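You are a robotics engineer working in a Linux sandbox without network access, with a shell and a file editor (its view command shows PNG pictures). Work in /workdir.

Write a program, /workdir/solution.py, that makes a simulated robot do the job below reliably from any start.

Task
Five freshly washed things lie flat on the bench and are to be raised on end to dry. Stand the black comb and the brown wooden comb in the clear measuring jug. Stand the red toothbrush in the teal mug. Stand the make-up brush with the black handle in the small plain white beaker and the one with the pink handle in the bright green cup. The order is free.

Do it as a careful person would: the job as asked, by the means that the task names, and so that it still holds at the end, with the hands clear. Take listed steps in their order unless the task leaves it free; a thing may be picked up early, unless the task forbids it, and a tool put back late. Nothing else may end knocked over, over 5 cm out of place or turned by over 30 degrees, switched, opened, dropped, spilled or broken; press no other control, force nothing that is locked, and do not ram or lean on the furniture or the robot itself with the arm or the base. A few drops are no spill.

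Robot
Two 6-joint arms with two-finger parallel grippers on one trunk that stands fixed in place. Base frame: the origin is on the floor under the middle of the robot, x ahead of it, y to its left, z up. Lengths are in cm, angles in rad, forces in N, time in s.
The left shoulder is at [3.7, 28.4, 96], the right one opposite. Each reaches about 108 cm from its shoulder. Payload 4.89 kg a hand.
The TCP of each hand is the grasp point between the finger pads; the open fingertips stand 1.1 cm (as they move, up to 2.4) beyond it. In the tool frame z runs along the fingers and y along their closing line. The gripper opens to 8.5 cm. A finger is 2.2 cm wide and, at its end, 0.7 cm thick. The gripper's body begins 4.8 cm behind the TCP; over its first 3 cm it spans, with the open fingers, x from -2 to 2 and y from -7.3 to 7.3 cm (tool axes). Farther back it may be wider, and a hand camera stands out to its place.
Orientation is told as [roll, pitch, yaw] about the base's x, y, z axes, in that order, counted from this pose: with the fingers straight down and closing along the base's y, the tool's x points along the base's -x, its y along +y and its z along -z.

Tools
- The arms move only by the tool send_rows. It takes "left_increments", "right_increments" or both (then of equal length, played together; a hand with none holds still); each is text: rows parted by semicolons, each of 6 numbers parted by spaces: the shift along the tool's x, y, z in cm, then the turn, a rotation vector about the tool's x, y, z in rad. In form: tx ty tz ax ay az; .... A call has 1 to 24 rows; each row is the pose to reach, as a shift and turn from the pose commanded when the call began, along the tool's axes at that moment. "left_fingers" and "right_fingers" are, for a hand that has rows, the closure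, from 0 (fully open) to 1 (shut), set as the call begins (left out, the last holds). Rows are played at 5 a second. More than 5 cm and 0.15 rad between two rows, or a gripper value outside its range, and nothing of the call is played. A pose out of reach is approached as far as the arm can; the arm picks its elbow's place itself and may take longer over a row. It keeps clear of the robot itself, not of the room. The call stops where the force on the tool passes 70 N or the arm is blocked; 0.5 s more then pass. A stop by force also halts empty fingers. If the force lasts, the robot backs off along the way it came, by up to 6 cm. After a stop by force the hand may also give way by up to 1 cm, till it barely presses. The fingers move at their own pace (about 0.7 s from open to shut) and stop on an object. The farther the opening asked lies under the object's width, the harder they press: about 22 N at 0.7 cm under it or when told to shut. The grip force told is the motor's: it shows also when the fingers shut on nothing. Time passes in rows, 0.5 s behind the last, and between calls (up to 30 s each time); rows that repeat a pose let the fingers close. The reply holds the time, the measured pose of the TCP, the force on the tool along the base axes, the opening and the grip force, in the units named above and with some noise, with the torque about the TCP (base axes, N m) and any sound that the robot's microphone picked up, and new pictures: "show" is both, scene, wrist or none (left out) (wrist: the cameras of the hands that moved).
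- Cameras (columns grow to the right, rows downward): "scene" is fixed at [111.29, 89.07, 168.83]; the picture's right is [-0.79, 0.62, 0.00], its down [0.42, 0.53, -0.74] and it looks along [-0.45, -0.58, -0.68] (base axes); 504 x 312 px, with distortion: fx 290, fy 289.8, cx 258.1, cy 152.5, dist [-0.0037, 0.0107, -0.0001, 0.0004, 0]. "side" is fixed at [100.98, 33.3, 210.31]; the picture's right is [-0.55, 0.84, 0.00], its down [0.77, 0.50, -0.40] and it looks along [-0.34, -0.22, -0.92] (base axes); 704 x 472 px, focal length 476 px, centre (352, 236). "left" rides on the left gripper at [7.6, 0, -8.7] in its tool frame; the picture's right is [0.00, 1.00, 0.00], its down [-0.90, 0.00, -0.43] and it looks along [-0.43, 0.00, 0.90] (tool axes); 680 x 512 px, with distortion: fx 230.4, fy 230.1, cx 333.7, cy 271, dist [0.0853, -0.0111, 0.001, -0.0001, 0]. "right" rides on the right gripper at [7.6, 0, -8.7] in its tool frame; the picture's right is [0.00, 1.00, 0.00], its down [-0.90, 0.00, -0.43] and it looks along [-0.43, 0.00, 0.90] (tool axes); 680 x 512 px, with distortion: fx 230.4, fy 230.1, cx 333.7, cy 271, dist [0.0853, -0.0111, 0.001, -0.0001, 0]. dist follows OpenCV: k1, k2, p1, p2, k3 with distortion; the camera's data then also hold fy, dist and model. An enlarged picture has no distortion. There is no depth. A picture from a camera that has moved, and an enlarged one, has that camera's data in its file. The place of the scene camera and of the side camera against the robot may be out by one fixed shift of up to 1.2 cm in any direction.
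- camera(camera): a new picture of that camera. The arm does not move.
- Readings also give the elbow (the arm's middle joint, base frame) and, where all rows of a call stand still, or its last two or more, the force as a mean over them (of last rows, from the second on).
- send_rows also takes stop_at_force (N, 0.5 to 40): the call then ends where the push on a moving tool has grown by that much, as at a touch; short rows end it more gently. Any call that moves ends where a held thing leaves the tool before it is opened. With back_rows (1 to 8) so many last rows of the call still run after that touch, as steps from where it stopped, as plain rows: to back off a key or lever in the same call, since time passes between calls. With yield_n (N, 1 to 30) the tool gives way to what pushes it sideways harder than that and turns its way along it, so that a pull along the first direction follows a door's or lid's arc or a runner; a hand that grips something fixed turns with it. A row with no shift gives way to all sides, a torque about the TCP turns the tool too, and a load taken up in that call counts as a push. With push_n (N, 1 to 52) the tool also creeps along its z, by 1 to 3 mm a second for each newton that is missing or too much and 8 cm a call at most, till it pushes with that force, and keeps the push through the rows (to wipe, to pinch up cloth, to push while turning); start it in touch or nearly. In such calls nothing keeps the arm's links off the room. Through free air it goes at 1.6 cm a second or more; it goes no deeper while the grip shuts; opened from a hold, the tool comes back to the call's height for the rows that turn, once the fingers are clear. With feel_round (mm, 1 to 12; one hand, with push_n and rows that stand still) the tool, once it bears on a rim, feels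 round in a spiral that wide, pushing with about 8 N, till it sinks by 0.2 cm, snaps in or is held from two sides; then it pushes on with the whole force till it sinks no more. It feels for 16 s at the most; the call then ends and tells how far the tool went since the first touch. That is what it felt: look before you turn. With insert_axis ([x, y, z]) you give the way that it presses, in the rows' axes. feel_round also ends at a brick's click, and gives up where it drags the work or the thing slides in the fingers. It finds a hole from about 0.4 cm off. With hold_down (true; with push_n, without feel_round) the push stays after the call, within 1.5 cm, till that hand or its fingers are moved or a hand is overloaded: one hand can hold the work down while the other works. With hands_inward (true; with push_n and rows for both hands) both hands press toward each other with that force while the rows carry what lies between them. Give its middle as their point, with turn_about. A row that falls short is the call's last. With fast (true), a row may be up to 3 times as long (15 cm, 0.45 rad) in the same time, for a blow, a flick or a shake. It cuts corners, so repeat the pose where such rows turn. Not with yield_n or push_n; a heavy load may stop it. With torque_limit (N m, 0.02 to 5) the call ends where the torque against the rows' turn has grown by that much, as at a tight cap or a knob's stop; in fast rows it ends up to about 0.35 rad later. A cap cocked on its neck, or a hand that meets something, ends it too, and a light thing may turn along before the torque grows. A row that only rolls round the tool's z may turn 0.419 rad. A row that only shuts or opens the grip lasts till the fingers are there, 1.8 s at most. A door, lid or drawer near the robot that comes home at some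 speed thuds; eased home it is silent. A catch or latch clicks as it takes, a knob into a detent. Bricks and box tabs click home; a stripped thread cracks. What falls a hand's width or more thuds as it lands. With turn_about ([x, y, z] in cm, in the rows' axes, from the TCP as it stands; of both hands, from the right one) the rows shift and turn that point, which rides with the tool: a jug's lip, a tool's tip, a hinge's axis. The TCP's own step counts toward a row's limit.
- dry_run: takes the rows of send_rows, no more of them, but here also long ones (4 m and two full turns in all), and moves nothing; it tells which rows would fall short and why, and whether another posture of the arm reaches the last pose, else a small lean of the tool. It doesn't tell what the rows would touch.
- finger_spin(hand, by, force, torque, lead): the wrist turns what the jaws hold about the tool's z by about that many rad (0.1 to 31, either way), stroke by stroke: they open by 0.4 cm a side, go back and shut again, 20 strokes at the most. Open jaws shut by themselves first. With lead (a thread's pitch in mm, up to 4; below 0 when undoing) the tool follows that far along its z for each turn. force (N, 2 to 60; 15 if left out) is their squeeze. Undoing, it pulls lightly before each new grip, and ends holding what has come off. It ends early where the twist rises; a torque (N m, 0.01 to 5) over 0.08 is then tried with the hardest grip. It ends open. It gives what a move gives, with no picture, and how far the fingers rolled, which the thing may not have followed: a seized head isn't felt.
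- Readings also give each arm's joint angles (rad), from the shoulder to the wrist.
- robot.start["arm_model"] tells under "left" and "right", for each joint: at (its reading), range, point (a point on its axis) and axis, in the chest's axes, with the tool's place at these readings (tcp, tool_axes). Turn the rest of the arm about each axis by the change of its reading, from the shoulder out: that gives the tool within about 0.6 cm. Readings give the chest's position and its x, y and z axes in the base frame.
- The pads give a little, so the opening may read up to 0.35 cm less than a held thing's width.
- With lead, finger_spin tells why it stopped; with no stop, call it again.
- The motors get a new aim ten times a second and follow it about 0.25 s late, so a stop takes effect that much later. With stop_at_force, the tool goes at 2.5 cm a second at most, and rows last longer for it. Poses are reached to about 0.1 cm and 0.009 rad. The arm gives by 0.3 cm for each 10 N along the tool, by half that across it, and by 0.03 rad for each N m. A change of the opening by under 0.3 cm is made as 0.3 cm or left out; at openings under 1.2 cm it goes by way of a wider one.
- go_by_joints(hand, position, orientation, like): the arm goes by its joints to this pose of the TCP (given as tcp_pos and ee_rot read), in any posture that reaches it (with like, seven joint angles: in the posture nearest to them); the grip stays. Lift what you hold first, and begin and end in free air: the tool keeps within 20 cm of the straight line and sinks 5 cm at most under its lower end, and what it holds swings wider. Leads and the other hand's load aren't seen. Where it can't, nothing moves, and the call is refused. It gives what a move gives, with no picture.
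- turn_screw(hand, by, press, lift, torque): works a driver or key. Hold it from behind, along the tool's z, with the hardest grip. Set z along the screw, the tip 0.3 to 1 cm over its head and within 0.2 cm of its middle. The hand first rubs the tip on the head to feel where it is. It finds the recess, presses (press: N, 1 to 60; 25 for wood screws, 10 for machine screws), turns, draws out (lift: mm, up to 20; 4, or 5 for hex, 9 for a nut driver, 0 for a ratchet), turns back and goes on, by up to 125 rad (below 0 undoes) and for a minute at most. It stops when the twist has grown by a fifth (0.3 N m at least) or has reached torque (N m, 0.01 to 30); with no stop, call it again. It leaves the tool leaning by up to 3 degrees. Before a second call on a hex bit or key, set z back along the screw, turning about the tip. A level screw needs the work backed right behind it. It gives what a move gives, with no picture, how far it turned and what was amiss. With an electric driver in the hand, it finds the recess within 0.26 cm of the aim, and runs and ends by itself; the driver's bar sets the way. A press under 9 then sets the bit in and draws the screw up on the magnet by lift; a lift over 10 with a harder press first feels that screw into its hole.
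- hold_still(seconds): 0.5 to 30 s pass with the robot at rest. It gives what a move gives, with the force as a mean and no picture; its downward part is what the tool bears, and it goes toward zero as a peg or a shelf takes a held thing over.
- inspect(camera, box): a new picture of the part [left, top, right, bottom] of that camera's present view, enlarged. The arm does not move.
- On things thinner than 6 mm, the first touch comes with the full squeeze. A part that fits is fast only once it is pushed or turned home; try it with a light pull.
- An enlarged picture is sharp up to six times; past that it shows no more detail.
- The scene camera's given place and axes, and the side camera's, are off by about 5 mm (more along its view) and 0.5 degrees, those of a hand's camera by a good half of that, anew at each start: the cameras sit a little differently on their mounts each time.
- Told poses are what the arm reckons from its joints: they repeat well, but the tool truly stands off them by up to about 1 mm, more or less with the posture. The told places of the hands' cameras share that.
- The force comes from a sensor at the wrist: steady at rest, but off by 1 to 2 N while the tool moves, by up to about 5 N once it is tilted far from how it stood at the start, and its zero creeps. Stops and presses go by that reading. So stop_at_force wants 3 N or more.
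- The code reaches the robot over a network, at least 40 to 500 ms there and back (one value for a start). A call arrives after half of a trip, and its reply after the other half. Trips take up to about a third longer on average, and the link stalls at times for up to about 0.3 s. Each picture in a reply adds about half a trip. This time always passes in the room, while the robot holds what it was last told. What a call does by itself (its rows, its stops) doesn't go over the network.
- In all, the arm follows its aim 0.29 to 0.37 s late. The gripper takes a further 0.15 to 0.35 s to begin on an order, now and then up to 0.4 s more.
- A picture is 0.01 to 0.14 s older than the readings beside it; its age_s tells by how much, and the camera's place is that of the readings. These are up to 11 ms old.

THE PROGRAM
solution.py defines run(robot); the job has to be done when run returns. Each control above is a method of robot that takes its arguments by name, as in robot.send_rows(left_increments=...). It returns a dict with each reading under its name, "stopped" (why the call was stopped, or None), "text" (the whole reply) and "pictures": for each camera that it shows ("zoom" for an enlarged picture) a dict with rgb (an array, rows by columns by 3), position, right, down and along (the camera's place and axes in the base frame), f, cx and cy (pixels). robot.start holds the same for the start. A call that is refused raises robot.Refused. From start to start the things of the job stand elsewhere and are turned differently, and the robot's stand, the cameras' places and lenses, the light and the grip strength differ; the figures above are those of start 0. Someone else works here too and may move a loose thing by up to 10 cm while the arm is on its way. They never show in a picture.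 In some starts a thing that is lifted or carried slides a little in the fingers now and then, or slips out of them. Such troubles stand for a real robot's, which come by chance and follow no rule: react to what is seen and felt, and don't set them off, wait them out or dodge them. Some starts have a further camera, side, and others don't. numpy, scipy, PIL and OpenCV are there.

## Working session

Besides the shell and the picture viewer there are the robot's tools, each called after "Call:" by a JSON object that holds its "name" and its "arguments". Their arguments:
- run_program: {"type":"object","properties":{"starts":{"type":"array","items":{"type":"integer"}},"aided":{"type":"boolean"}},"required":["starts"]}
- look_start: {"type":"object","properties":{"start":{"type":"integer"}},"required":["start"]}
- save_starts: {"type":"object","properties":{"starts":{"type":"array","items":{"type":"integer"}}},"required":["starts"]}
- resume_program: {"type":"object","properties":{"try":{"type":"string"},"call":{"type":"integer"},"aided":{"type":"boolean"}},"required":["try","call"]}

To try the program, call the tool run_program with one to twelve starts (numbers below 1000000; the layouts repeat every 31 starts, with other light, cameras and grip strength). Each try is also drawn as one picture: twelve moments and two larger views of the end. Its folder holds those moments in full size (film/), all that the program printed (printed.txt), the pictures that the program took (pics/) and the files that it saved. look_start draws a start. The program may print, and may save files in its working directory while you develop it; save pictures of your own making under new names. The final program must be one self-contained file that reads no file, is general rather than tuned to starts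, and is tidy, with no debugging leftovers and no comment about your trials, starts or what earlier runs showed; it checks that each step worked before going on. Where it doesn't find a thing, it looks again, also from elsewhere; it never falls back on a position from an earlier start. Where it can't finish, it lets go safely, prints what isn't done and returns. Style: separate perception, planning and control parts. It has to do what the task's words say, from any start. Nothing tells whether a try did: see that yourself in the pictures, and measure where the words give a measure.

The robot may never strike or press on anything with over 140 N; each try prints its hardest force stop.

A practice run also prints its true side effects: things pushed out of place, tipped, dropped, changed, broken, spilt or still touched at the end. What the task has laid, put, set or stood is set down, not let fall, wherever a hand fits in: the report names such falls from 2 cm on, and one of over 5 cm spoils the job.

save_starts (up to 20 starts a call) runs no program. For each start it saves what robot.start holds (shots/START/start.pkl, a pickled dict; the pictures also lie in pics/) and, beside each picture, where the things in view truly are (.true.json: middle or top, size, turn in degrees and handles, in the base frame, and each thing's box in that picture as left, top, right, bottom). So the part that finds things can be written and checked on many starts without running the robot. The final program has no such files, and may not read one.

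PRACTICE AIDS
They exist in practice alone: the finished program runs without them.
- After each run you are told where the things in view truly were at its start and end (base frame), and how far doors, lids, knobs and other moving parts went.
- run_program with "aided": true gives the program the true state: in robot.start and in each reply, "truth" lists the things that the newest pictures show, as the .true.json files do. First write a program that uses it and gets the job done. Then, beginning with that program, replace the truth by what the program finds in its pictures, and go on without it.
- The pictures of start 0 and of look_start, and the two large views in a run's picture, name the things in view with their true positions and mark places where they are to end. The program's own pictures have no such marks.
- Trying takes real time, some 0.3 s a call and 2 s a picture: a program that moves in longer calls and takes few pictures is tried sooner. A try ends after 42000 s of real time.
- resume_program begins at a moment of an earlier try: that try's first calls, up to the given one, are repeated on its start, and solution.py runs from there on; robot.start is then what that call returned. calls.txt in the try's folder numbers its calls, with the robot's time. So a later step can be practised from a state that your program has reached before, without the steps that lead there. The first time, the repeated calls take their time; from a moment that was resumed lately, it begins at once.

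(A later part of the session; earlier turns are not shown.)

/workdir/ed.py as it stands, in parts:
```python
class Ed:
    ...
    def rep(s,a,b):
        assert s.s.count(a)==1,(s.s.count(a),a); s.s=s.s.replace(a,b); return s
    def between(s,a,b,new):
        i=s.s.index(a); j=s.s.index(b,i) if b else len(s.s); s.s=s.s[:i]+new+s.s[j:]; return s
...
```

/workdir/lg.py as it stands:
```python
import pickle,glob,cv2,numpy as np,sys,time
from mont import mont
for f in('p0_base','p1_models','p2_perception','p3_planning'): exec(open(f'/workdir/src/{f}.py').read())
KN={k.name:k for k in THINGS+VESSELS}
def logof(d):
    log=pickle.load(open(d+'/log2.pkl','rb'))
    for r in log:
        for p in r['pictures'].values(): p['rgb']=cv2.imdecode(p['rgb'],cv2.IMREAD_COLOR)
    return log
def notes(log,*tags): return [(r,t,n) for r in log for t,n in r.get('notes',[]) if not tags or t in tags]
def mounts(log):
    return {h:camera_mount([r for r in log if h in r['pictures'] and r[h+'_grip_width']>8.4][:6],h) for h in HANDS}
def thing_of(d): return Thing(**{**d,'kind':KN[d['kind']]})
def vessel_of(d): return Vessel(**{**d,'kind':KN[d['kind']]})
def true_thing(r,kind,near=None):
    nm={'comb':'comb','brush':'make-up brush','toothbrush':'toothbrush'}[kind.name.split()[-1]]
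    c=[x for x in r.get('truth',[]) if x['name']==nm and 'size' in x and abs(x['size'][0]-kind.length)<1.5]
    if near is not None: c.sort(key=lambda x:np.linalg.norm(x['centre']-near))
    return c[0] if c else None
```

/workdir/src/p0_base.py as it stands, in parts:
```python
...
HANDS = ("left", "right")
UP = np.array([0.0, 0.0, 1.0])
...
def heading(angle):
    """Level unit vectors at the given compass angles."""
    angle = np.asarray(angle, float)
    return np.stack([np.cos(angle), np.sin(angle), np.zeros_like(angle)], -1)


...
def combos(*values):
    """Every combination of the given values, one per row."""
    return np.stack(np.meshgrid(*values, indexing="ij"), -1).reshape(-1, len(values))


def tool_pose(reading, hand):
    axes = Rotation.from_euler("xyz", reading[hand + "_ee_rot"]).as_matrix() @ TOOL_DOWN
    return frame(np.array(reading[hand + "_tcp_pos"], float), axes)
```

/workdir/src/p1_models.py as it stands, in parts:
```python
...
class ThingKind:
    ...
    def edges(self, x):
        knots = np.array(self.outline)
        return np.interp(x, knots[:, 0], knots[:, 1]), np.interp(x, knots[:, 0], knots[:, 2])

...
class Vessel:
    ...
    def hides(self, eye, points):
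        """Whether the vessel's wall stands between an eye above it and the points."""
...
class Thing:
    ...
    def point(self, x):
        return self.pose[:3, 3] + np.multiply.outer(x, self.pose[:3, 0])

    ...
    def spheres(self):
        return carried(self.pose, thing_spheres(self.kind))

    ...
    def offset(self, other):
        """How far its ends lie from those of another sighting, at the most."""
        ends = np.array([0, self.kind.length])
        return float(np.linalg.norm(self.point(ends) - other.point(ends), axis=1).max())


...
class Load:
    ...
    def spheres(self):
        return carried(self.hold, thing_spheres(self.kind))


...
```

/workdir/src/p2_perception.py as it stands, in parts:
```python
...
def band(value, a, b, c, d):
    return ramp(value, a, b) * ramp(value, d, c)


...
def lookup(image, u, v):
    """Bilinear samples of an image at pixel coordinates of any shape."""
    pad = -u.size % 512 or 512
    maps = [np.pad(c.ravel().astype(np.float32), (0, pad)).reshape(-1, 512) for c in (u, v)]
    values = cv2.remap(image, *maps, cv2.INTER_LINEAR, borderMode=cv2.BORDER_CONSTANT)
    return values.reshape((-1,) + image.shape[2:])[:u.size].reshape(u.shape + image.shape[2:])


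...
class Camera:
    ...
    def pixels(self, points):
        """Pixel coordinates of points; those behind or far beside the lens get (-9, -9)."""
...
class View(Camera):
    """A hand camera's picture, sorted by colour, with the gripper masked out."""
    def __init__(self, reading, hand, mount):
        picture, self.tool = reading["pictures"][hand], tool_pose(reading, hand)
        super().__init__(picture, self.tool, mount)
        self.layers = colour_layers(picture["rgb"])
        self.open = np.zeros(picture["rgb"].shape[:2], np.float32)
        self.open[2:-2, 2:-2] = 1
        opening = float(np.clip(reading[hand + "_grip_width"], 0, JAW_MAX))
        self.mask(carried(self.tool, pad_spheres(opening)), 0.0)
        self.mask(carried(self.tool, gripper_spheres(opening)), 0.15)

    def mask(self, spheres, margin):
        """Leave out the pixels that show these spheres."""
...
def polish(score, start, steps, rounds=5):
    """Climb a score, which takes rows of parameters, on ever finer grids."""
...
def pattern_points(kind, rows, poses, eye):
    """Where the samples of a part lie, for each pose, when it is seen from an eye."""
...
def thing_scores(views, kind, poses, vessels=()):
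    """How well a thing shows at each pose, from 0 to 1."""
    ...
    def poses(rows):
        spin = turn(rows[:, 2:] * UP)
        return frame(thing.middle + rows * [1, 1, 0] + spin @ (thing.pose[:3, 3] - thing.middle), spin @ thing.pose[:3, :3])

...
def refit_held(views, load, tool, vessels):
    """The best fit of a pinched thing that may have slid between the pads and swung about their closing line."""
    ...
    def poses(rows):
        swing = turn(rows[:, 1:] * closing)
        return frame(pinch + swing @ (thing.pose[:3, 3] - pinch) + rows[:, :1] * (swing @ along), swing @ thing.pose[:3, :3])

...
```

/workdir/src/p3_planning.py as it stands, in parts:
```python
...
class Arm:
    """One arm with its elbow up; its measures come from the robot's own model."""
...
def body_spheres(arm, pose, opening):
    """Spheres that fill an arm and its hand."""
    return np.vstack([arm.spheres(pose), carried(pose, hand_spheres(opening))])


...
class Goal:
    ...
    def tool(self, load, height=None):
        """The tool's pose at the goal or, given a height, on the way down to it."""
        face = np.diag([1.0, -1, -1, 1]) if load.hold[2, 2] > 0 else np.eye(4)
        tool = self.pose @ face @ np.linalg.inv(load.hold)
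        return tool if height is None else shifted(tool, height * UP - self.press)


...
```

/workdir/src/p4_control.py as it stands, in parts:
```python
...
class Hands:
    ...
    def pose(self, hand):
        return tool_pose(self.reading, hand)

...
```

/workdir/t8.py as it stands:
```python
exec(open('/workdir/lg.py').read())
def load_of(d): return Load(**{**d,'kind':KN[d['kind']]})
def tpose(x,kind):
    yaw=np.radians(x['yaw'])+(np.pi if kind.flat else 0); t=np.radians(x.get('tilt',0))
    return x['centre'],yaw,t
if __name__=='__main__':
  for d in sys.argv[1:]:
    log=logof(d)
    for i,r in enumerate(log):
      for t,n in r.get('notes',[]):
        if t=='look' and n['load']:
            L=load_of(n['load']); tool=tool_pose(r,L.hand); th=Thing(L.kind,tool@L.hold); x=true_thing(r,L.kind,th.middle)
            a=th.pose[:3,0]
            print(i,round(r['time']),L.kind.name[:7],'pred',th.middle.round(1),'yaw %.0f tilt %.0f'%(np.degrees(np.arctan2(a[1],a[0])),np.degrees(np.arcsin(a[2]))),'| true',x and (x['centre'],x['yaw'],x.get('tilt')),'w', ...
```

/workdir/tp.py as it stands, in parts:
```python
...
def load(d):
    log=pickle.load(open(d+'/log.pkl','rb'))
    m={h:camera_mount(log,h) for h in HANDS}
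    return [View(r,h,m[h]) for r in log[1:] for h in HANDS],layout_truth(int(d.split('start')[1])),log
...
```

```bash
cd /workdir && cat mont.py && cat > t9.py <<'EOF'
exec(open('/workdir/t8.py').read().split("if __name__")[0])
def draw(img,view,th,col,s=1,off=(0,0)):
    x=np.linspace(0,th.kind.length,30); lo,hi=th.kind.edges(x)
    rows=np.c_[np.r_[x,x[::-1]],np.r_[np.ones(30),-np.ones(30)],np.zeros(60),np.zeros(60)]
    P=pattern_points(th.kind,rows,th.pose[None],view.eye)[0]; u,v=view.pixels(P)
    cv2.polylines(img,[np.round(np.c_[(u+.5-off[0])*s-.5,(v+.5-off[1])*s-.5]).astype(np.int32)],True,col,1,cv2.LINE_AA)
def crop(r,h,view,pt,half=90,s=3,masked=True):
    rgb=r['pictures'][h]['rgb'].copy()
    if masked: rgb[view.open<0.5]=(rgb[view.open<0.5]*0.7+[0,0,70]).astype(np.uint8)
    u,v=view.pixels(pt[None]); u=int(np.clip(u[0],half,680-half)); v=int(np.clip(v[0],half,512-half))
    return cv2.resize(rgb[v-half:v+half,u-half:u+half],None,fx=s,fy=s,interpolation=cv2.INTER_CUBIC),(u-half,v-half)
def views_of(r,m,arms,hands=HANDS):
    vs=[View(r,h,m[h]) for h in hands]
    for v,h in zip(vs,hands):
        o=HANDS[1-HANDS.index(h)]; v.mask(body_spheres(arms[o],tool_pose(r,o),r[o+'_grip_width']),0.2)
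    return vs
if __name__=='__main__':
    log=logof(sys.argv[1]); m=mounts(log); arms={h:Arm(log[0],h) for h in HANDS}; ims=[]
    for i in map(int,sys.argv[2:]):
        r=log[i]; n=[n for t,n in r['notes'] if t=='look'][0]
        L=load_of(n['load']); tool=tool_pose(r,L.hand); th=Thing(L.kind,tool@L.hold)
        ves=[vessel_of(x) for x in n['scene']['vessels'].values()]; vs=views_of(r,m,arms)
        fit=refit_held(vs,L,tool,ves)
        print(i,L.kind.name,'pred',[thing_scores(q,L.kind,th.pose[None],ves).round(2) for q in (vs,vs[:1],vs[1:])],'fit',[thing_scores(q,L.kind,fit.pose[None],ves).round(2) for q in (vs,vs[:1],vs[1:])],fit.offset(th))
        for h,v in zip(HANDS,vs):
            half=140 if h==L.hand else 70; s=420/2/half
            im,off=crop(r,h,v,th.middle,half,s); draw(im,v,th,(0,255,0),s,off); draw(im,v,fit,(255,0,255),s,off); ims.append(im)
    rows=[np.hstack(ims[j:j+4]+[ims[0]*0]*(4-len(ims[j:j+4]))) for j in range(0,len(ims),4)]
    cv2.imwrite('v.png',np.vstack(rows)[...,::-1])
EOF
python3 t9.py runs/009_start1 28 94 130 200
```

```text
import sys
from PIL import Image
def mont(files,out,cols=2,scale=1.0):
    ims=[Image.open(f).convert('RGB') if isinstance(f,str) else Image.fromarray(f) for f in files]
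    w=max(i.width for i in ims);h=max(i.height for i in ims)
    rows=(len(ims)+cols-1)//cols
    im=Image.new('RGB',(w*cols,h*rows))
    for k,i in enumerate(ims): im.paste(i,(w*(k%cols),h*(k//cols)))
    if scale!=1: im=im.resize((int(im.width*scale),int(im.height*scale)),Image.LANCZOS)
    im.save(out)
if __name__=='__main__': mont(sys.argv[4:],sys.argv[1],int(sys.argv[2]),float(sys.argv[3]))
28 black make-up brush pred [array([0.44]), array([0.62]), array([0.41])] fit [array([0.54]), array([0.14]), array([0.63])] 2.763261966315894
94 pink make-up brush pred [array([0.35]), array([0.22]), array([0.34])] fit [array([0.52]), array([0.02]), array([0.56])] 5.062114438361759
130 red toothbrush pred [array([0.27]), array([0.18]), array([0.55])] fit [array([0.47]), array([0.08]), array([0.59])] 3.247192376009904
200 red toothbrush pred [array([0.28]), array([0.18]), array([0.49])] fit [array([0.65]), array([0.13]), array([0.76])] 4.0791385235809985
```

View /workdir/v.png

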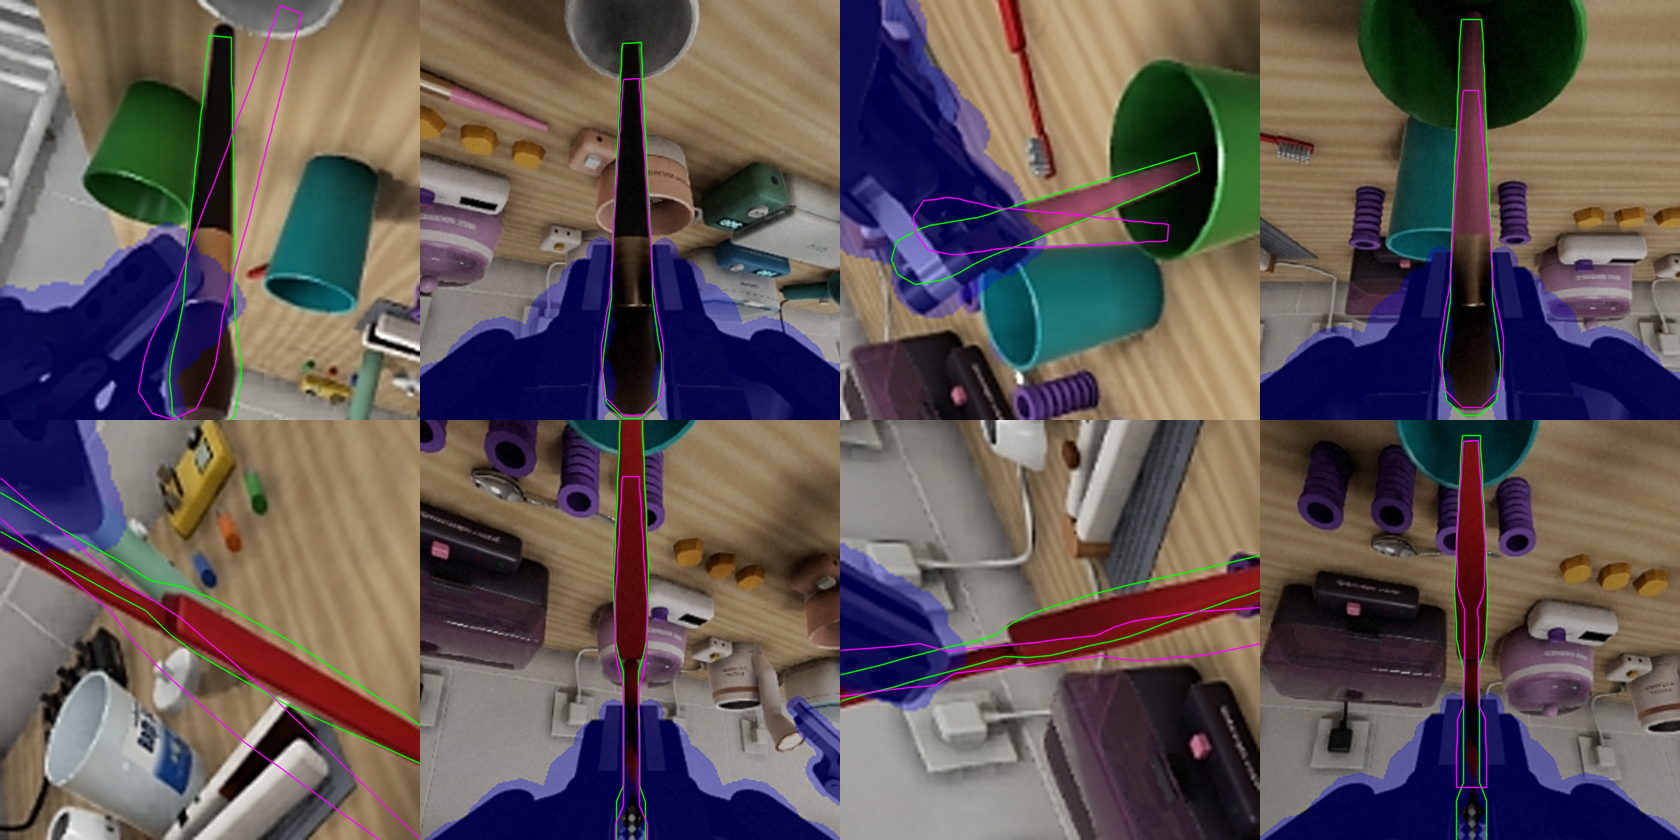

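```bash
cd /workdir && cat > t10.py <<'EOF'
exec(open('/workdir/t8.py').read().split("if __name__")[0])
def trace(log,least=1.0):
    last={}
    for i,r in enumerate(log):
        for x in r.get('truth',[]):
            if 'top' in x: key=x['name'];p=np.array(x['top'])
            elif 'size' in x and x['name'] in('comb','toothbrush'): key=x['name']+str(round(x['size'][0]));p=np.array(x['centre'])
            else: continue
            if key in last and np.linalg.norm(p-last[key][1])>least and p[2]<87.5 and last[key][1][2]<87.5: print('  moved',key,last[key],'->',i,p,x['yaw'])
            last[key]=(i,p)
if __name__=='__main__':
  for d in sys.argv[1:]:
    log=pickle.load(open(d+'/log2.pkl','rb')); print(d); trace(log,0.45)
EOF
python3 t10.py runs/009_start0 runs/009_start1; python3 - <<'EOF'
import pickle,numpy as np
log=pickle.load(open('/workdir/runs/009_start0/log2.pkl','rb'))
for i,r in enumerate(log):
    t=r['text']
    if i and ('short' in t or 'reach' in t or 'clear' in t or r['stopped']) : print(i,round(r['time']),r['stopped'],[l for l in t.split('\n') if ':' not in l[:22] or 'short' in l][:3])
EOF
```

```text
runs/009_start0
  moved tooth mug (169, array([ 69.7, -36.4,  86.5])) -> 170 [ 69.6 -36.4  87. ] -16.0
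  moved tooth mug (171, array([ 69.6, -36.4,  87. ])) -> 172 [ 69.5 -36.4  86.5] -16.0
  moved comb24 (308, array([67.7, 38.8, 86.2])) -> 309 [71.9 32.1 86.2] -171.0
  moved rinse beaker (590, array([63.6,  5. , 86.5])) -> 591 [62.9  4.3 86.5] 64.0
  moved rinse beaker (591, array([62.9,  4.3, 86.5])) -> 592 [62.3  3.7 86.5] 66.0
runs/009_start1
19 70 stopped in row 16 (right hand): the force on the tool changed by as much as was asked; the commanded pose now lies on the row's line, as far along as the tool got ["right joints allow a turn about the tool's z of: [1.396, -4.538]", "stopped in row 16 (right hand): the force on the tool changed by as much as was asked; the commanded pose now lies on the row's line, as far along as the tool got"]
50 177 stopped in row 14 (right hand): the force on the tool changed by as much as was asked; the commanded pose now lies on the row's line, as far along as the tool got ["right joints allow a turn about the tool's z of: [1.222, -4.712]", "stopped in row 14 (right hand): the force on the tool changed by as much as was asked; the commanded pose now lies on the row's line, as far along as the tool got"]
74 262 stopped in row 12 (right hand): the force on the tool changed by as much as was asked; the commanded pose now lies on the row's line, as far along as the tool got ["right joints allow a turn about the tool's z of: [1.222, -4.712]", "stopped in row 12 (right hand): the force on the tool changed by as much as was asked; the commanded pose now lies on the row's line, as far along as the tool got"]
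105 366 stopped in row 14 (right hand): the force on the tool changed by as much as was asked; the commanded pose now lies on the row's line, as far along as the tool got ["right joints allow a turn about the tool's z of: [1.222, -4.712]", "stopped in row 14 (right hand): the force on the tool changed by as much as was asked; the commanded pose now lies on the row's line, as far along as the tool got"]
129 450 stopped in row 13 (right hand): the force on the tool changed by as much as was asked; the commanded pose now lies on the row's line, as far along as the tool got ["right joints allow a turn about the tool's z of: [1.222, -4.712]", "stopped in row 13 (right hand): the force on the tool changed by as much as was asked; the commanded pose now lies on the row's line, as far along as the tool got"]
142 490 stopped in row 6 (right hand): the force on the tool changed by as much as was asked; the commanded pose now lies on the row's line, as far along as the tool got ["right joints allow a turn about the tool's z of: [2.967, -3.142]", "stopped in row 6 (right hand): the force on the tool changed by as much as was asked; the commanded pose now lies on the row's line, as far along as the tool got"]
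156 530 stopped in row 11 (right hand): the force on the tool changed by as much as was asked; the commanded pose now lies on the row's line, as far along as the tool got ["right joints allow a turn about the tool's z of: [0.349, -5.585]", "stopped in row 11 (right hand): the force on the tool changed by as much as was asked; the commanded pose now lies on the row's line, as far along as the tool got"]
179 601 None ['left hand out of reach, approached as far as the arm can: row 18 (row 18: the arm would meet the other arm; short by 0.5 cm and 0.052 rad)', "left joints allow a turn about the tool's z of: [1.745, -4.189]"]
185 627 stopped in row 15 (right hand): the force on the tool changed by as much as was asked; the commanded pose now lies on the row's line, as far along as the tool got ["right joints allow a turn about the tool's z of: [2.094, -4.014]", "stopped in row 15 (right hand): the force on the tool changed by as much as was asked; the commanded pose now lies on the row's line, as far along as the tool got"]
218 734 stopped in row 10 (right hand): the force on the tool changed by as much as was asked; the commanded pose now lies on the row's line, as far along as the tool got ["right joints allow a turn about the tool's z of: [1.92, -4.014]", "stopped in row 10 (right hand): the force on the tool changed by as much as was asked; the commanded pose now lies on the row's line, as far along as the tool got"]
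254 850 stopped in row 11 (right hand): the force on the tool changed by as much as was asked; the commanded pose now lies on the row's line, as far along as the tool got ["right joints allow a turn about the tool's z of: [2.094, -3.84]", "stopped in row 11 (right hand): the force on the tool changed by as much as was asked; the commanded pose now lies on the row's line, as far along as the tool got"]
286 956 stopped in row 12 (left hand): the force on the tool changed by as much as was asked; the commanded pose now lies on the row's line, as far along as the tool got ["left joints allow a turn about the tool's z of: [0.698, -5.236]", "stopped in row 12 (left hand): the force on the tool changed by as much as was asked; the commanded pose now lies on the row's line, as far along as the tool got"]
300 999 stopped in row 5 (left hand): the force on the tool changed by as much as was asked; the commanded pose now lies on the row's line, as far along as the tool got ["left joints allow a turn about the tool's z of: [1.571, -4.363]", "stopped in row 5 (left hand): the force on the tool changed by as much as was asked; the commanded pose now lies on the row's line, as far along as the tool got"]
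319 1049 stopped in row 12 (left hand): the force on the tool changed by as much as was asked; the commanded pose now lies on the row's line, as far along as the tool got ["left joints allow a turn about the tool's z of: [3.142, -2.967]", "stopped in row 12 (left hand): the force on the tool changed by as much as was asked; the commanded pose now lies on the row's line, as far along as the tool got"]
346 1132 stopped in row 12 (right hand): the force on the tool changed by as much as was asked; the commanded pose now lies on the row's line, as far along as the tool got ["right joints allow a turn about the tool's z of: [1.222, -4.712]", "stopped in row 12 (right hand): the force on the tool changed by as much as was asked; the commanded pose now lies on the row's line, as far along as the tool got"]
383 1260 stopped in row 12 (right hand): the force on the tool changed by as much as was asked; the commanded pose now lies on the row's line, as far along as the tool got ["right joints allow a turn about the tool's z of: [1.222, -4.712]", "stopped in row 12 (right hand): the force on the tool changed by as much as was asked; the commanded pose now lies on the row's line, as far along as the tool got"]
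415 1366 stopped in row 12 (right hand): the force on the tool changed by as much as was asked; the commanded pose now lies on the row's line, as far along as the tool got ["right joints allow a turn about the tool's z of: [1.222, -4.712]", "stopped in row 12 (right hand): the force on the tool changed by as much as was asked; the commanded pose now lies on the row's line, as far along as the tool got"]
445 1463 stopped in row 12 (right hand): the force on the tool changed by as much as was asked; the commanded pose now lies on the row's line, as far along as the tool got ["right joints allow a turn about the tool's z of: [1.222, -4.712]", "stopped in row 12 (right hand): the force on the tool changed by as much as was asked; the commanded pose now lies on the row's line, as far along as the tool got"]
477 1569 stopped in row 12 (right hand): the force on the tool changed by as much as was asked; the commanded pose now lies on the row's line, as far along as the tool got ["right joints allow a turn about the tool's z of: [1.92, -4.014]", "stopped in row 12 (right hand): the force on the tool changed by as much as was asked; the commanded pose now lies on the row's line, as far along as the tool got"]
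500 1638 None ['left hand out of reach, approached as far as the arm can: row 18 (row 18: the arm would meet the other arm; short by 0.8 cm and 0.07 rad)', "left joints allow a turn about the tool's z of: [1.745, -4.189]"]
506 1665 stopped in row 14 (right hand): the force on the tool changed by as much as was asked; the commanded pose now lies on the row's line, as far along as the tool got ["right joints allow a turn about the tool's z of: [2.094, -4.014]", "stopped in row 14 (right hand): the force on the tool changed by as much as was asked; the commanded pose now lies on the row's line, as far along as the tool got"]
538 1766 stopped in row 10 (right hand): the force on the tool changed by as much as was asked; the commanded pose now lies on the row's line, as far along as the tool got ["right joints allow a turn about the tool's z of: [1.92, -4.014]", "stopped in row 10 (right hand): the force on the tool changed by as much as was asked; the commanded pose now lies on the row's line, as far along as the tool got"]
578 1884 stopped in row 12 (right hand): the force on the tool changed by as much as was asked; the commanded pose now lies on the row's line, as far along as the tool got ["right joints allow a turn about the tool's z of: [1.222, -4.712]", "stopped in row 12 (right hand): the force on the tool changed by as much as was asked; the commanded pose now lies on the row's line, as far along as the tool got"]
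```

```bash
cd /workdir && cat > t11.py <<'EOF'
exec(open('/workdir/t8.py').read().split("if __name__")[0])
log=pickle.load(open(sys.argv[1]+'/log2.pkl','rb')); arms={h:Arm(log[0],h) for h in HANDS}
out=[]
for i,r in enumerate(log):
    b=[body_spheres(arms[h],tool_pose(r,h),r[h+'_grip_width']) for h in HANDS]
    g=cdist(b[0][:,:3],b[1][:,:3])-b[0][:,3:]-b[1][:,3]
    j,k=np.unravel_index(np.argmin(g),g.shape)
    if g.min()<7 or 'other arm' in r['text']: print(i,round(g.min(),1),j,k,'MEET' if 'other arm' in r['text'] else '',r['left_tcp_pos'],r['left_ee_rot'],r['right_tcp_pos'],r['right_ee_rot'])
EOF
python3 t11.py runs/009_start0 | sed -n 1,14p; python3 t11.py runs/009_start1 | head; grep -n "^17[5-9]\|^180" runs/009_start0/calls.txt | cut -c1-150
```

```text
33 6.0 36 78  [52.12, 17.01, 108.05] [-0.904, -0.092, 1.15] [64.66, 5.99, 104.14] [-0.009, -0.19, 0.787]
34 6.0 36 78  [52.12, 17.01, 108.05] [-0.904, -0.092, 1.15] [64.66, 6.0, 104.14] [-0.009, -0.19, 0.787]
88 6.3 36 83  [52.1, 17.04, 108.13] [-0.899, -0.078, 1.159] [65.12, 5.97, 103.86] [0.0, -0.173, 0.522]
89 6.3 36 83  [52.1, 17.04, 108.13] [-0.899, -0.078, 1.159] [65.12, 5.97, 103.87] [0.0, -0.173, 0.522]
179 6.8 17 2 MEET [41.53, -39.12, 106.8] [0.773, 0.433, -2.045] [70.83, -36.49, 118.92] [-0.003, -0.436, 0.0]
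330 5.9 68 40  [76.57, 22.95, 111.95] [-0.003, -0.897, 0.002] [67.99, 7.29, 113.9] [0.904, 0.012, -0.881]
358 6.7 36 78  [59.65, 16.4, 116.39] [-0.686, -0.412, 0.19] [63.8, 5.33, 107.48] [-0.002, -0.718, 0.784]
360 7.0 36 78  [52.12, 16.99, 107.99] [-0.901, -0.085, 1.155] [64.53, 6.06, 108.29] [0.004, -0.382, 0.782]
361 7.0 36 78  [52.12, 16.99, 107.99] [-0.901, -0.085, 1.155] [64.53, 6.06, 108.3] [0.004, -0.382, 0.782]
362 6.9 36 83  [52.12, 16.98, 107.99] [-0.901, -0.086, 1.154] [64.79, 6.23, 108.29] [-0.003, -0.211, 0.789]
363 5.9 36 78  [52.12, 16.98, 107.99] [-0.901, -0.085, 1.155] [64.82, 6.37, 103.82] [0.002, -0.173, 0.787]
364 5.9 36 78  [52.12, 16.98, 107.99] [-0.901, -0.085, 1.155] [64.82, 6.37, 103.82] [0.002, -0.173, 0.787]
366 2.8 36 16  [63.25, 14.84, 137.12] [-0.639, -0.286, 0.003] [64.82, 6.38, 112.98] [0.002, -0.173, 0.787]
367 5.9 20 84  [74.69, 12.56, 111.03] [-0.792, -0.503, -0.965] [64.82, 6.38, 112.98] [0.002, -0.173, 0.787]
27 6.6 20 76  [82.78, 5.61, 113.0] [-0.426, -0.827, -1.197] [78.69, -4.39, 107.51] [-0.002, -0.653, 0.527]
28 6.6 20 76  [82.78, 5.61, 113.0] [-0.426, -0.827, -1.197] [78.69, -4.39, 107.5] [-0.002, -0.653, 0.527]
29 6.6 20 76  [82.78, 5.61, 113.0] [-0.426, -0.827, -1.197] [78.69, -4.39, 107.5] [-0.002, -0.653, 0.527]
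30 6.2 36 78  [71.37, 7.58, 116.97] [-0.616, -0.508, 0.012] [78.68, -4.39, 107.51] [-0.002, -0.653, 0.527]
44 6.8 36 83  [67.27, 7.42, 108.33] [-0.906, -0.107, 1.139] [79.77, -3.75, 108.49] [0.004, -0.182, 0.525]
45 6.8 36 83  [67.27, 7.42, 108.33] [-0.906, -0.107, 1.139] [79.78, -3.75, 108.51] [0.004, -0.182, 0.525]
46 6.3 36 83  [67.27, 7.41, 108.33] [-0.906, -0.107, 1.139] [79.98, -3.61, 103.77] [-0.005, -0.057, 0.525]
47 6.3 36 83  [67.27, 7.41, 108.33] [-0.906, -0.107, 1.139] [79.98, -3.61, 103.77] [-0.005, -0.057, 0.525]
101 6.5 36 83  [64.52, -13.87, 107.36] [-0.909, -0.049, 0.836] [73.28, -28.77, 107.16] [-0.003, -0.632, 0.262]
102 6.5 36 83  [64.52, -13.87, 107.36] [-0.909, -0.049, 0.836] [73.28, -28.77, 107.16] [-0.003, -0.632, 0.262]
175:175 585.3 s send_rows
176:176 589.0 s send_rows
177:177 590.2 s send_rows
178:178 596.1 s send_rows
179:179 600.7 s send_rows
180:180 605.2 s send_rows
```

```bash
cd /workdir && cat > t12.py <<'EOF'
exec(open('/workdir/t8.py').read().split("if __name__")[0])
log=pickle.load(open(sys.argv[1]+'/log2.pkl','rb')); arms={h:Arm(log[0],h) for h in HANDS}
for h in HANDS:
    m=log[0]['arm_model'][h]; print(h,{k:np.round(v,2).tolist() for k,v in m.items() if k in('point','axis')}); print(arms[h].__dict__)
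    for i in (0,179):
        r=log[i]; print(i,r[h+'_elbow'],arms[h].spheres(tool_pose(r,h))[[0,8]].round(1).tolist(),r[h+'_joint angles'])
EOF
python3 t12.py runs/009_start0
```

```text
left {'point': [[6.0, 42.0, 0.0], [3.75, 28.38, 0.0], [3.75, 28.38, 0.0], [10.99, 40.47, 42.18], [49.64, 34.08, 43.7], [47.57, 21.55, 43.7], [57.44, 19.92, 33.7]], 'axis': [[0.0, 0.0, -1.0], [0.16, 0.99, 0.0], [0.0, 0.0, 0.0], [0.16, 0.99, 0.0], [-0.16, -0.99, 0.0], [0.99, -0.16, 0.0], [-0.0, 0.0, 1.0]]}
{'base': array([ 6.  , 42.  , 96.01]), 'upper': np.float64(42.4948924569897), 'fore': np.float64(39.20414518899756), 'offset': np.float64(-13.40006), 'link': np.float64(10.002431999999997), 'hand': np.float64(24.201150000000002)}
0 [10.99, 40.51, 138.2] [[11.1, 41.2, 138.2, 4.3], [49.8, 34.7, 139.7, 4.3]] [0.164, 0.122, 0.0, 1.41, 1.532, 1.571, 0.164]
179 [17.39, 11.31, 123.1] [[18.1, 11.5, 123.1, 4.3], [32.4, -24.6, 118.0, 4.3]] [1.194, 0.88, 0.0, 0.819, 2.166, 2.327, -1.218]
right {'point': [[6.0, -42.0, 0.0], [3.35, -28.46, 0.0], [3.35, -28.46, 0.0], [6.96, -41.1, 42.49], [45.33, -33.58, 45.26], [42.89, -21.12, 45.26], [52.69, -19.2, 35.24]], 'axis': [[0.0, 0.0, 1.0], [-0.19, 0.98, 0.0], [0.0, 0.0, 0.0], [-0.19, 0.98, 0.0], [0.19, -0.98, 0.0], [-0.98, -0.19, 0.0], [-0.0, -0.0, -1.0]]}
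{'base': array([  6.  , -42.  ,  96.01]), 'upper': np.float64(42.50312186932651), 'fore': np.float64(39.197961681699724), 'offset': np.float64(13.395596999999999), 'link': np.float64(10.000985999999996), 'hand': np.float64(24.204960999999997)}
0 [6.91, -41.1, 138.49] [[7.1, -41.8, 138.5, 4.3], [45.5, -34.3, 141.3, 4.3]] [0.194, 0.026, 0.0, 1.473, 1.499, 1.571, 0.194]
179 [10.99, -42.01, 138.19] [[10.9, -42.7, 138.2, 4.3], [49.7, -48.4, 136.7, 4.3]] [-0.145, 0.117, 0.0, 1.492, 2.042, 1.513, -0.131]
```

```bash
cd /workdir && cat ed.py && cat > e1.py <<'EOF'
from ed import Ed
with Ed('p2_perception') as e:
    e.rep('''        "black": band(a, -0.45, -0.3, 0.02, 0.12) * ramp(b, -0.55, -0.4)
''','''        "matt black": band(a, -0.45, -0.3, 0.02, 0.12) * ramp(b, -0.55, -0.4)
''')
    e.rep('''        "brown": band(a, 0.08''','''        "matt brown": band(a, 0.08''')
    e.rep('''        "pink": band(a, 0.03, 0.15, 0.5, 0.65) * band(b, -0.7, -0.55, -0.33, -0.2) * ramp(shade, -0.4, -0.15),
''','''        "any pink": band(a, 0.03, 0.15, 0.5, 0.65) * band(b, -0.7, -0.55, -0.3, -0.15),
''')
    e.between('''    layers["black"] = np.maximum''','''    layers["bristle"]''','''    sheen = band(a, -0.02, 0.06, 0.3, 0.45) * band(b, -0.35, -0.27, -0.14, -0.08)
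    layers["black"] = np.maximum(layers["matt black"], 0.65 * glare)
    layers["brown"] = np.maximum(layers["matt brown"], 0.65 * sheen)
    layers["pink"] = layers["any pink"] * ramp(b, -0.2, -0.33) * ramp(shade, -0.4, -0.15)
''')
    e.rep('''

def ramp(''','''LOOKS = {"black": ("black", "matt black"), "brown": ("brown", "matt brown"), "pink": ("pink", "any pink")}


def ramp(''')
    e.between('''    def sample(self''','''    def detail(''','''    def locate(self, points, vessels=()):
        """The pixels of points, and whether the picture shows them past the vessels."""
        pixels = self.pixels(points)
        seen = lookup(self.open, *pixels) > 0.99
        for vessel in vessels:
            if not vessel.kind.clear:
                seen &= ~vessel.hides(self.eye, points)
        return pixels, seen

    def sample(self, layer, points, vessels=()):
        pixels, seen = self.locate(points, vessels)
        return lookup(self.layers[layer], *pixels), seen

''')
    e.between('''            values, seen = view.sample(colour, pattern_points''','''        shown.append(most)''','''            pixels, seen = view.locate(pattern_points(kind, rows, poses, view.eye), vessels)
            values = np.array([lookup(view.layers[look], *pixels) for look in LOOKS.get(colour, [colour])])
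            detail = view.detail(middles)[:, None]
            totals, weights = totals + detail * ((values * seen) @ sides), weights + detail * (seen @ sides)
            most = np.maximum(most, seen @ sides[:, 0])
        parts.append(((totals / weights) @ [1, -1]).max(0))
''')
    e.between('''    trials = combos(np.arange(-3, 3.1, 0.6)''','''def find_propped''','''    def scores(rows):
        return np.array([thing_scores([view], thing.kind, poses(rows), vessels) for view in views])

    def merit(rows):
        return np.log(scores(rows) + 0.05).mean(0) - 0.04 * np.linalg.norm(rows / [1, 0.15], axis=1)

    trials = combos(np.arange(-3, 3.1, 0.5), np.radians(np.arange(-48, 49, 2)))
    best = polish(merit, trials[np.argmax(merit(trials))], [0.25, 0.02], 3)[0][None]
    return Thing(thing.kind, poses(best)[0], scores(best).min())


''')
    e.rep('''swung about their closing line."""''','''swung about their closing line.

    One view can hardly tell a swing from a slide, so the fit scores only as well as its worst view.
    """''')
EOF
python3 e1.py && cat > t13.py <<'EOF'
exec(open('/workdir/t9.py').read().split("if __name__")[0])
def true_axis(x,kind):
    yaw=np.radians(x['yaw'])+(np.pi if kind.flat else 0); t=np.radians(x.get('tilt',0))
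    return heading(yaw)*np.cos(t)+UP*np.sin(t)
def foot_err(th,x):
    if not x: return -1
    a=true_axis(x,th.kind); b=a*[-1,-1,1]
    return min(np.linalg.norm(th.point(0)-(np.array(x['centre'])-q*th.kind.length/2)) for q in ((a,b) if th.kind.flat else (a,)))
if __name__=='__main__':
  for d in sys.argv[1:]:
    log=logof(d); m=mounts(log); arms={h:Arm(log[0],h) for h in HANDS}; out=[]
    for i,r in enumerate(log):
      for t,n in r.get('notes',[]):
        if t=='look' and n['load'] and len(n['hands'])==2:
            L=load_of(n['load']); tool=tool_pose(r,L.hand); th=Thing(L.kind,tool@L.hold); x=true_thing(r,L.kind,th.middle)
            ves=[vessel_of(x) for x in n['scene']['vessels'].values()]; vs=views_of(r,m,arms); t0=time.time()
            fit=refit_held(vs,L,tool,ves)
            out.append('%d %s e%.1f>%.1f s%.2f'%(i,L.kind.name[:7].replace(' ',''),foot_err(th,x),foot_err(fit,x),fit.score))
    print(d,' | '.join(out),time.time()-t0)
EOF
python3 t13.py runs/009_start0 runs/009_start1
```

```text
class Ed:
    def __init__(s,p): s.p=f'/workdir/src/{p}.py'; s.s=open(s.p).read()
    def rep(s,a,b):
        assert s.s.count(a)==1,(s.s.count(a),a); s.s=s.s.replace(a,b); return s
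    def between(s,a,b,new):
        i=s.s.index(a); j=s.s.index(b,i) if b else len(s.s); s.s=s.s[:i]+new+s.s[j:]; return s
    def __enter__(s): return s
    def __exit__(s,t,*a):
        if t is None: open(s.p,'w').write(s.s)Traceback (most recent call last):
  File "/workdir/t13.py", line 1, in <module>
    exec(open('/workdir/t9.py').read().split("if __name__")[0])
    ~~~~^^^^^^^^^^^^^^^^^^^^^^^^^^^^^^^^^^^^^^^^^^^^^^^^^^^^^^^
  File "<string>", line 1
    exec(open('/workdir/t8.py').read().split("
                                             ^
SyntaxError: unterminated string literal (detected at line 1)
```

```bash
cd /workdir && python3 - <<'EOF'
import re
lg=open('lg.py').read()
def body(f):
    s=open(f).read().split('\n',1)[1]; return s.split('\nif __name__')[0]+'\n'
lg+=body('t8.py')+body('t9.py')+body('t13.py')
open('lg.py','w').write(lg)
for f in('t8.py','t9.py','t13.py'):
    s=open(f).read(); open(f,'w').write("exec(open('/workdir/lg.py').read())\nif __name__"+s.split('\nif __name__')[1])
for f in('t10.py','t11.py','t12.py'):
    s=open(f).read(); open(f,'w').write("exec(open('/workdir/lg.py').read())\n"+s.split('\n',1)[1])
EOF
python3 t13.py runs/009_start0 runs/009_start1
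```

```text
runs/009_start0 27 blackm e0.4>0.6 s0.61 | 32 blackm e3.0>0.7 s0.53 | 34 blackm e4.2>0.6 s0.53 | 38 blackm e0.6>0.6 s0.40 | 40 blackm e0.7>4.7 s0.33 | 44 blackm e4.6>0.5 s0.52 | 83 blackm e0.2>0.7 s0.46 | 87 blackm e4.9>0.3 s0.49 | 89 blackm e4.9>0.5 s0.44 | 93 blackm e1.4>0.8 s0.40 | 95 blackm e1.5>5.4 s0.33 | 99 blackm e5.4>0.5 s0.50 | 137 pinkma e0.3>0.5 s0.70 | 139 pinkma e0.3>0.5 s0.72 | 166 redtoo e0.5>0.6 s0.59 | 169 redtoo e2.3>0.5 s0.56 | 171 redtoo e3.7>0.5 s0.66 | 227 redtoo e0.4>0.9 s0.56 | 229 redtoo e2.0>1.3 s0.52 | 233 redtoo e1.4>0.6 s0.55 | 235 redtoo e1.7>1.5 s0.30 | 241 redtoo e7.8>0.2 s0.79 | 246 redtoo e0.4>1.0 s0.55 | 294 blackc e1.1>0.6 s0.16 | 296 blackc e0.8>0.3 s0.12 | 327 brownc e1.2>0.3 s0.79 | 329 brownc e0.3>0.2 s0.72 | 356 blackm e0.2>0.5 s0.57 | 361 blackm e2.9>0.6 s0.56 | 364 blackm e4.9>0.7 s0.50 | 369 blackm e0.9>0.7 s0.61 | 374 blackm e4.4>0.6 s0.59 | 376 blackm e4.2>0.6 s0.60 | 424 blackm e0.2>0.7 s0.42 | 428 blackm e4.4>0.4 s0.49 | 432 blackm e0.1>0.6 s0.41 | 434 blackm e0.1>4.3 s0.36 | 438 blackm e4.1>0.5 s0.53 | 486 redtoo e0.0>0.6 s0.54 | 490 redtoo e2.9>0.6 s0.55 | 492 redtoo e3.7>0.8 s0.64 | 547 redtoo e0.4>1.0 s0.53 | 549 redtoo e1.9>2.8 s0.27 | 554 redtoo e7.6>2.9 s0.56 | 558 redtoo e1.9>0.6 s0.54 | 560 redtoo e1.5>1.0 s0.53 | 587 blackm e0.2>0.7 s0.45 | 590 blackm e2.6>1.7 s0.40 0.07736754417419434
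runs/009_start1 28 blackm e0.3>0.6 s0.48 | 33 blackm e3.0>0.6 s0.47 | 35 blackm e3.8>0.4 s0.36 | 39 blackm e0.6>0.7 s0.45 | 41 blackm e0.7>0.7 s0.40 | 45 blackm e4.7>0.3 s0.41 | 47 blackm e5.7>0.4 s0.39 | 92 pinkma e0.5>0.6 s0.76 | 94 pinkma e0.4>0.6 s0.74 | 98 pinkma e4.8>0.3 s0.49 | 102 pinkma e0.2>0.4 s0.71 | 104 pinkma e0.3>0.5 s0.68 | 130 redtoo e0.2>0.9 s0.41 | 134 redtoo e3.4>3.3 s0.54 | 137 redtoo e5.9>3.1 s0.58 | 143 redtoo e12.2>3.2 s0.61 | 148 redtoo e3.0>3.1 s0.50 | 200 redtoo e0.2>3.4 s0.51 | 204 redtoo e3.9>3.5 s0.45 | 206 redtoo e3.8>3.2 s0.53 | 232 blackc e1.1>0.1 s0.82 | 234 blackc e0.1>0.2 s0.82 | 260 brownc e0.3>0.3 s0.76 | 262 brownc e0.3>0.3 s0.75 0.1179966926574707
```

```bash
cd /workdir && python3 - <<'EOF'
s=open('t9.py').read().replace("half=140 if h==L.hand else 70","half=150 if h==L.hand else 130").replace("s=420/2/half","s=440/2/half")
open('t9.py','w').write(s)
EOF
python3 t9.py runs/009_start1 200 130 148 206; python3 - <<'EOF'
import pickle
log=pickle.load(open('/workdir/runs/009_start1/log2.pkl','rb'))
print([x for x in log[200]['truth'] if x['name']=='toothbrush'],[x for x in log[0]['truth'] if x['name']=='toothbrush'])
EOF
```

```text
200 red toothbrush pred [array([0.28]), array([0.18]), array([0.49])] fit [array([0.49]), array([0.51]), array([0.62])] 3.5084207757782746
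130 red toothbrush pred [array([0.27]), array([0.18]), array([0.55])] fit [array([0.29]), array([0.41]), array([0.56])] 0.7184866987083406
148 red toothbrush pred [array([0.5]), array([0.44]), array([0.55])] fit [array([0.54]), array([0.5]), array([0.63])] 0.24381531413026727
206 red toothbrush pred [array([0.49]), array([0.14]), array([0.64])] fit [array([0.44]), array([0.53]), array([0.56])] 2.4890640866199316
[{'name': 'toothbrush', 'centre': [86.5, -31.0, 107.2], 'size': [18.0, 1.4, 1.5], 'yaw': 14.0, 'tilt': 76, 'foot_top_z': [98.3, 116.2]}] [{'name': 'toothbrush', 'centre': [83.5, -50.8, 86.7], 'size': [18.0, 1.4, 1.5], 'yaw': 64.0, 'tilt': 0, 'foot_top_z': [86.0, 87.5]}]
```

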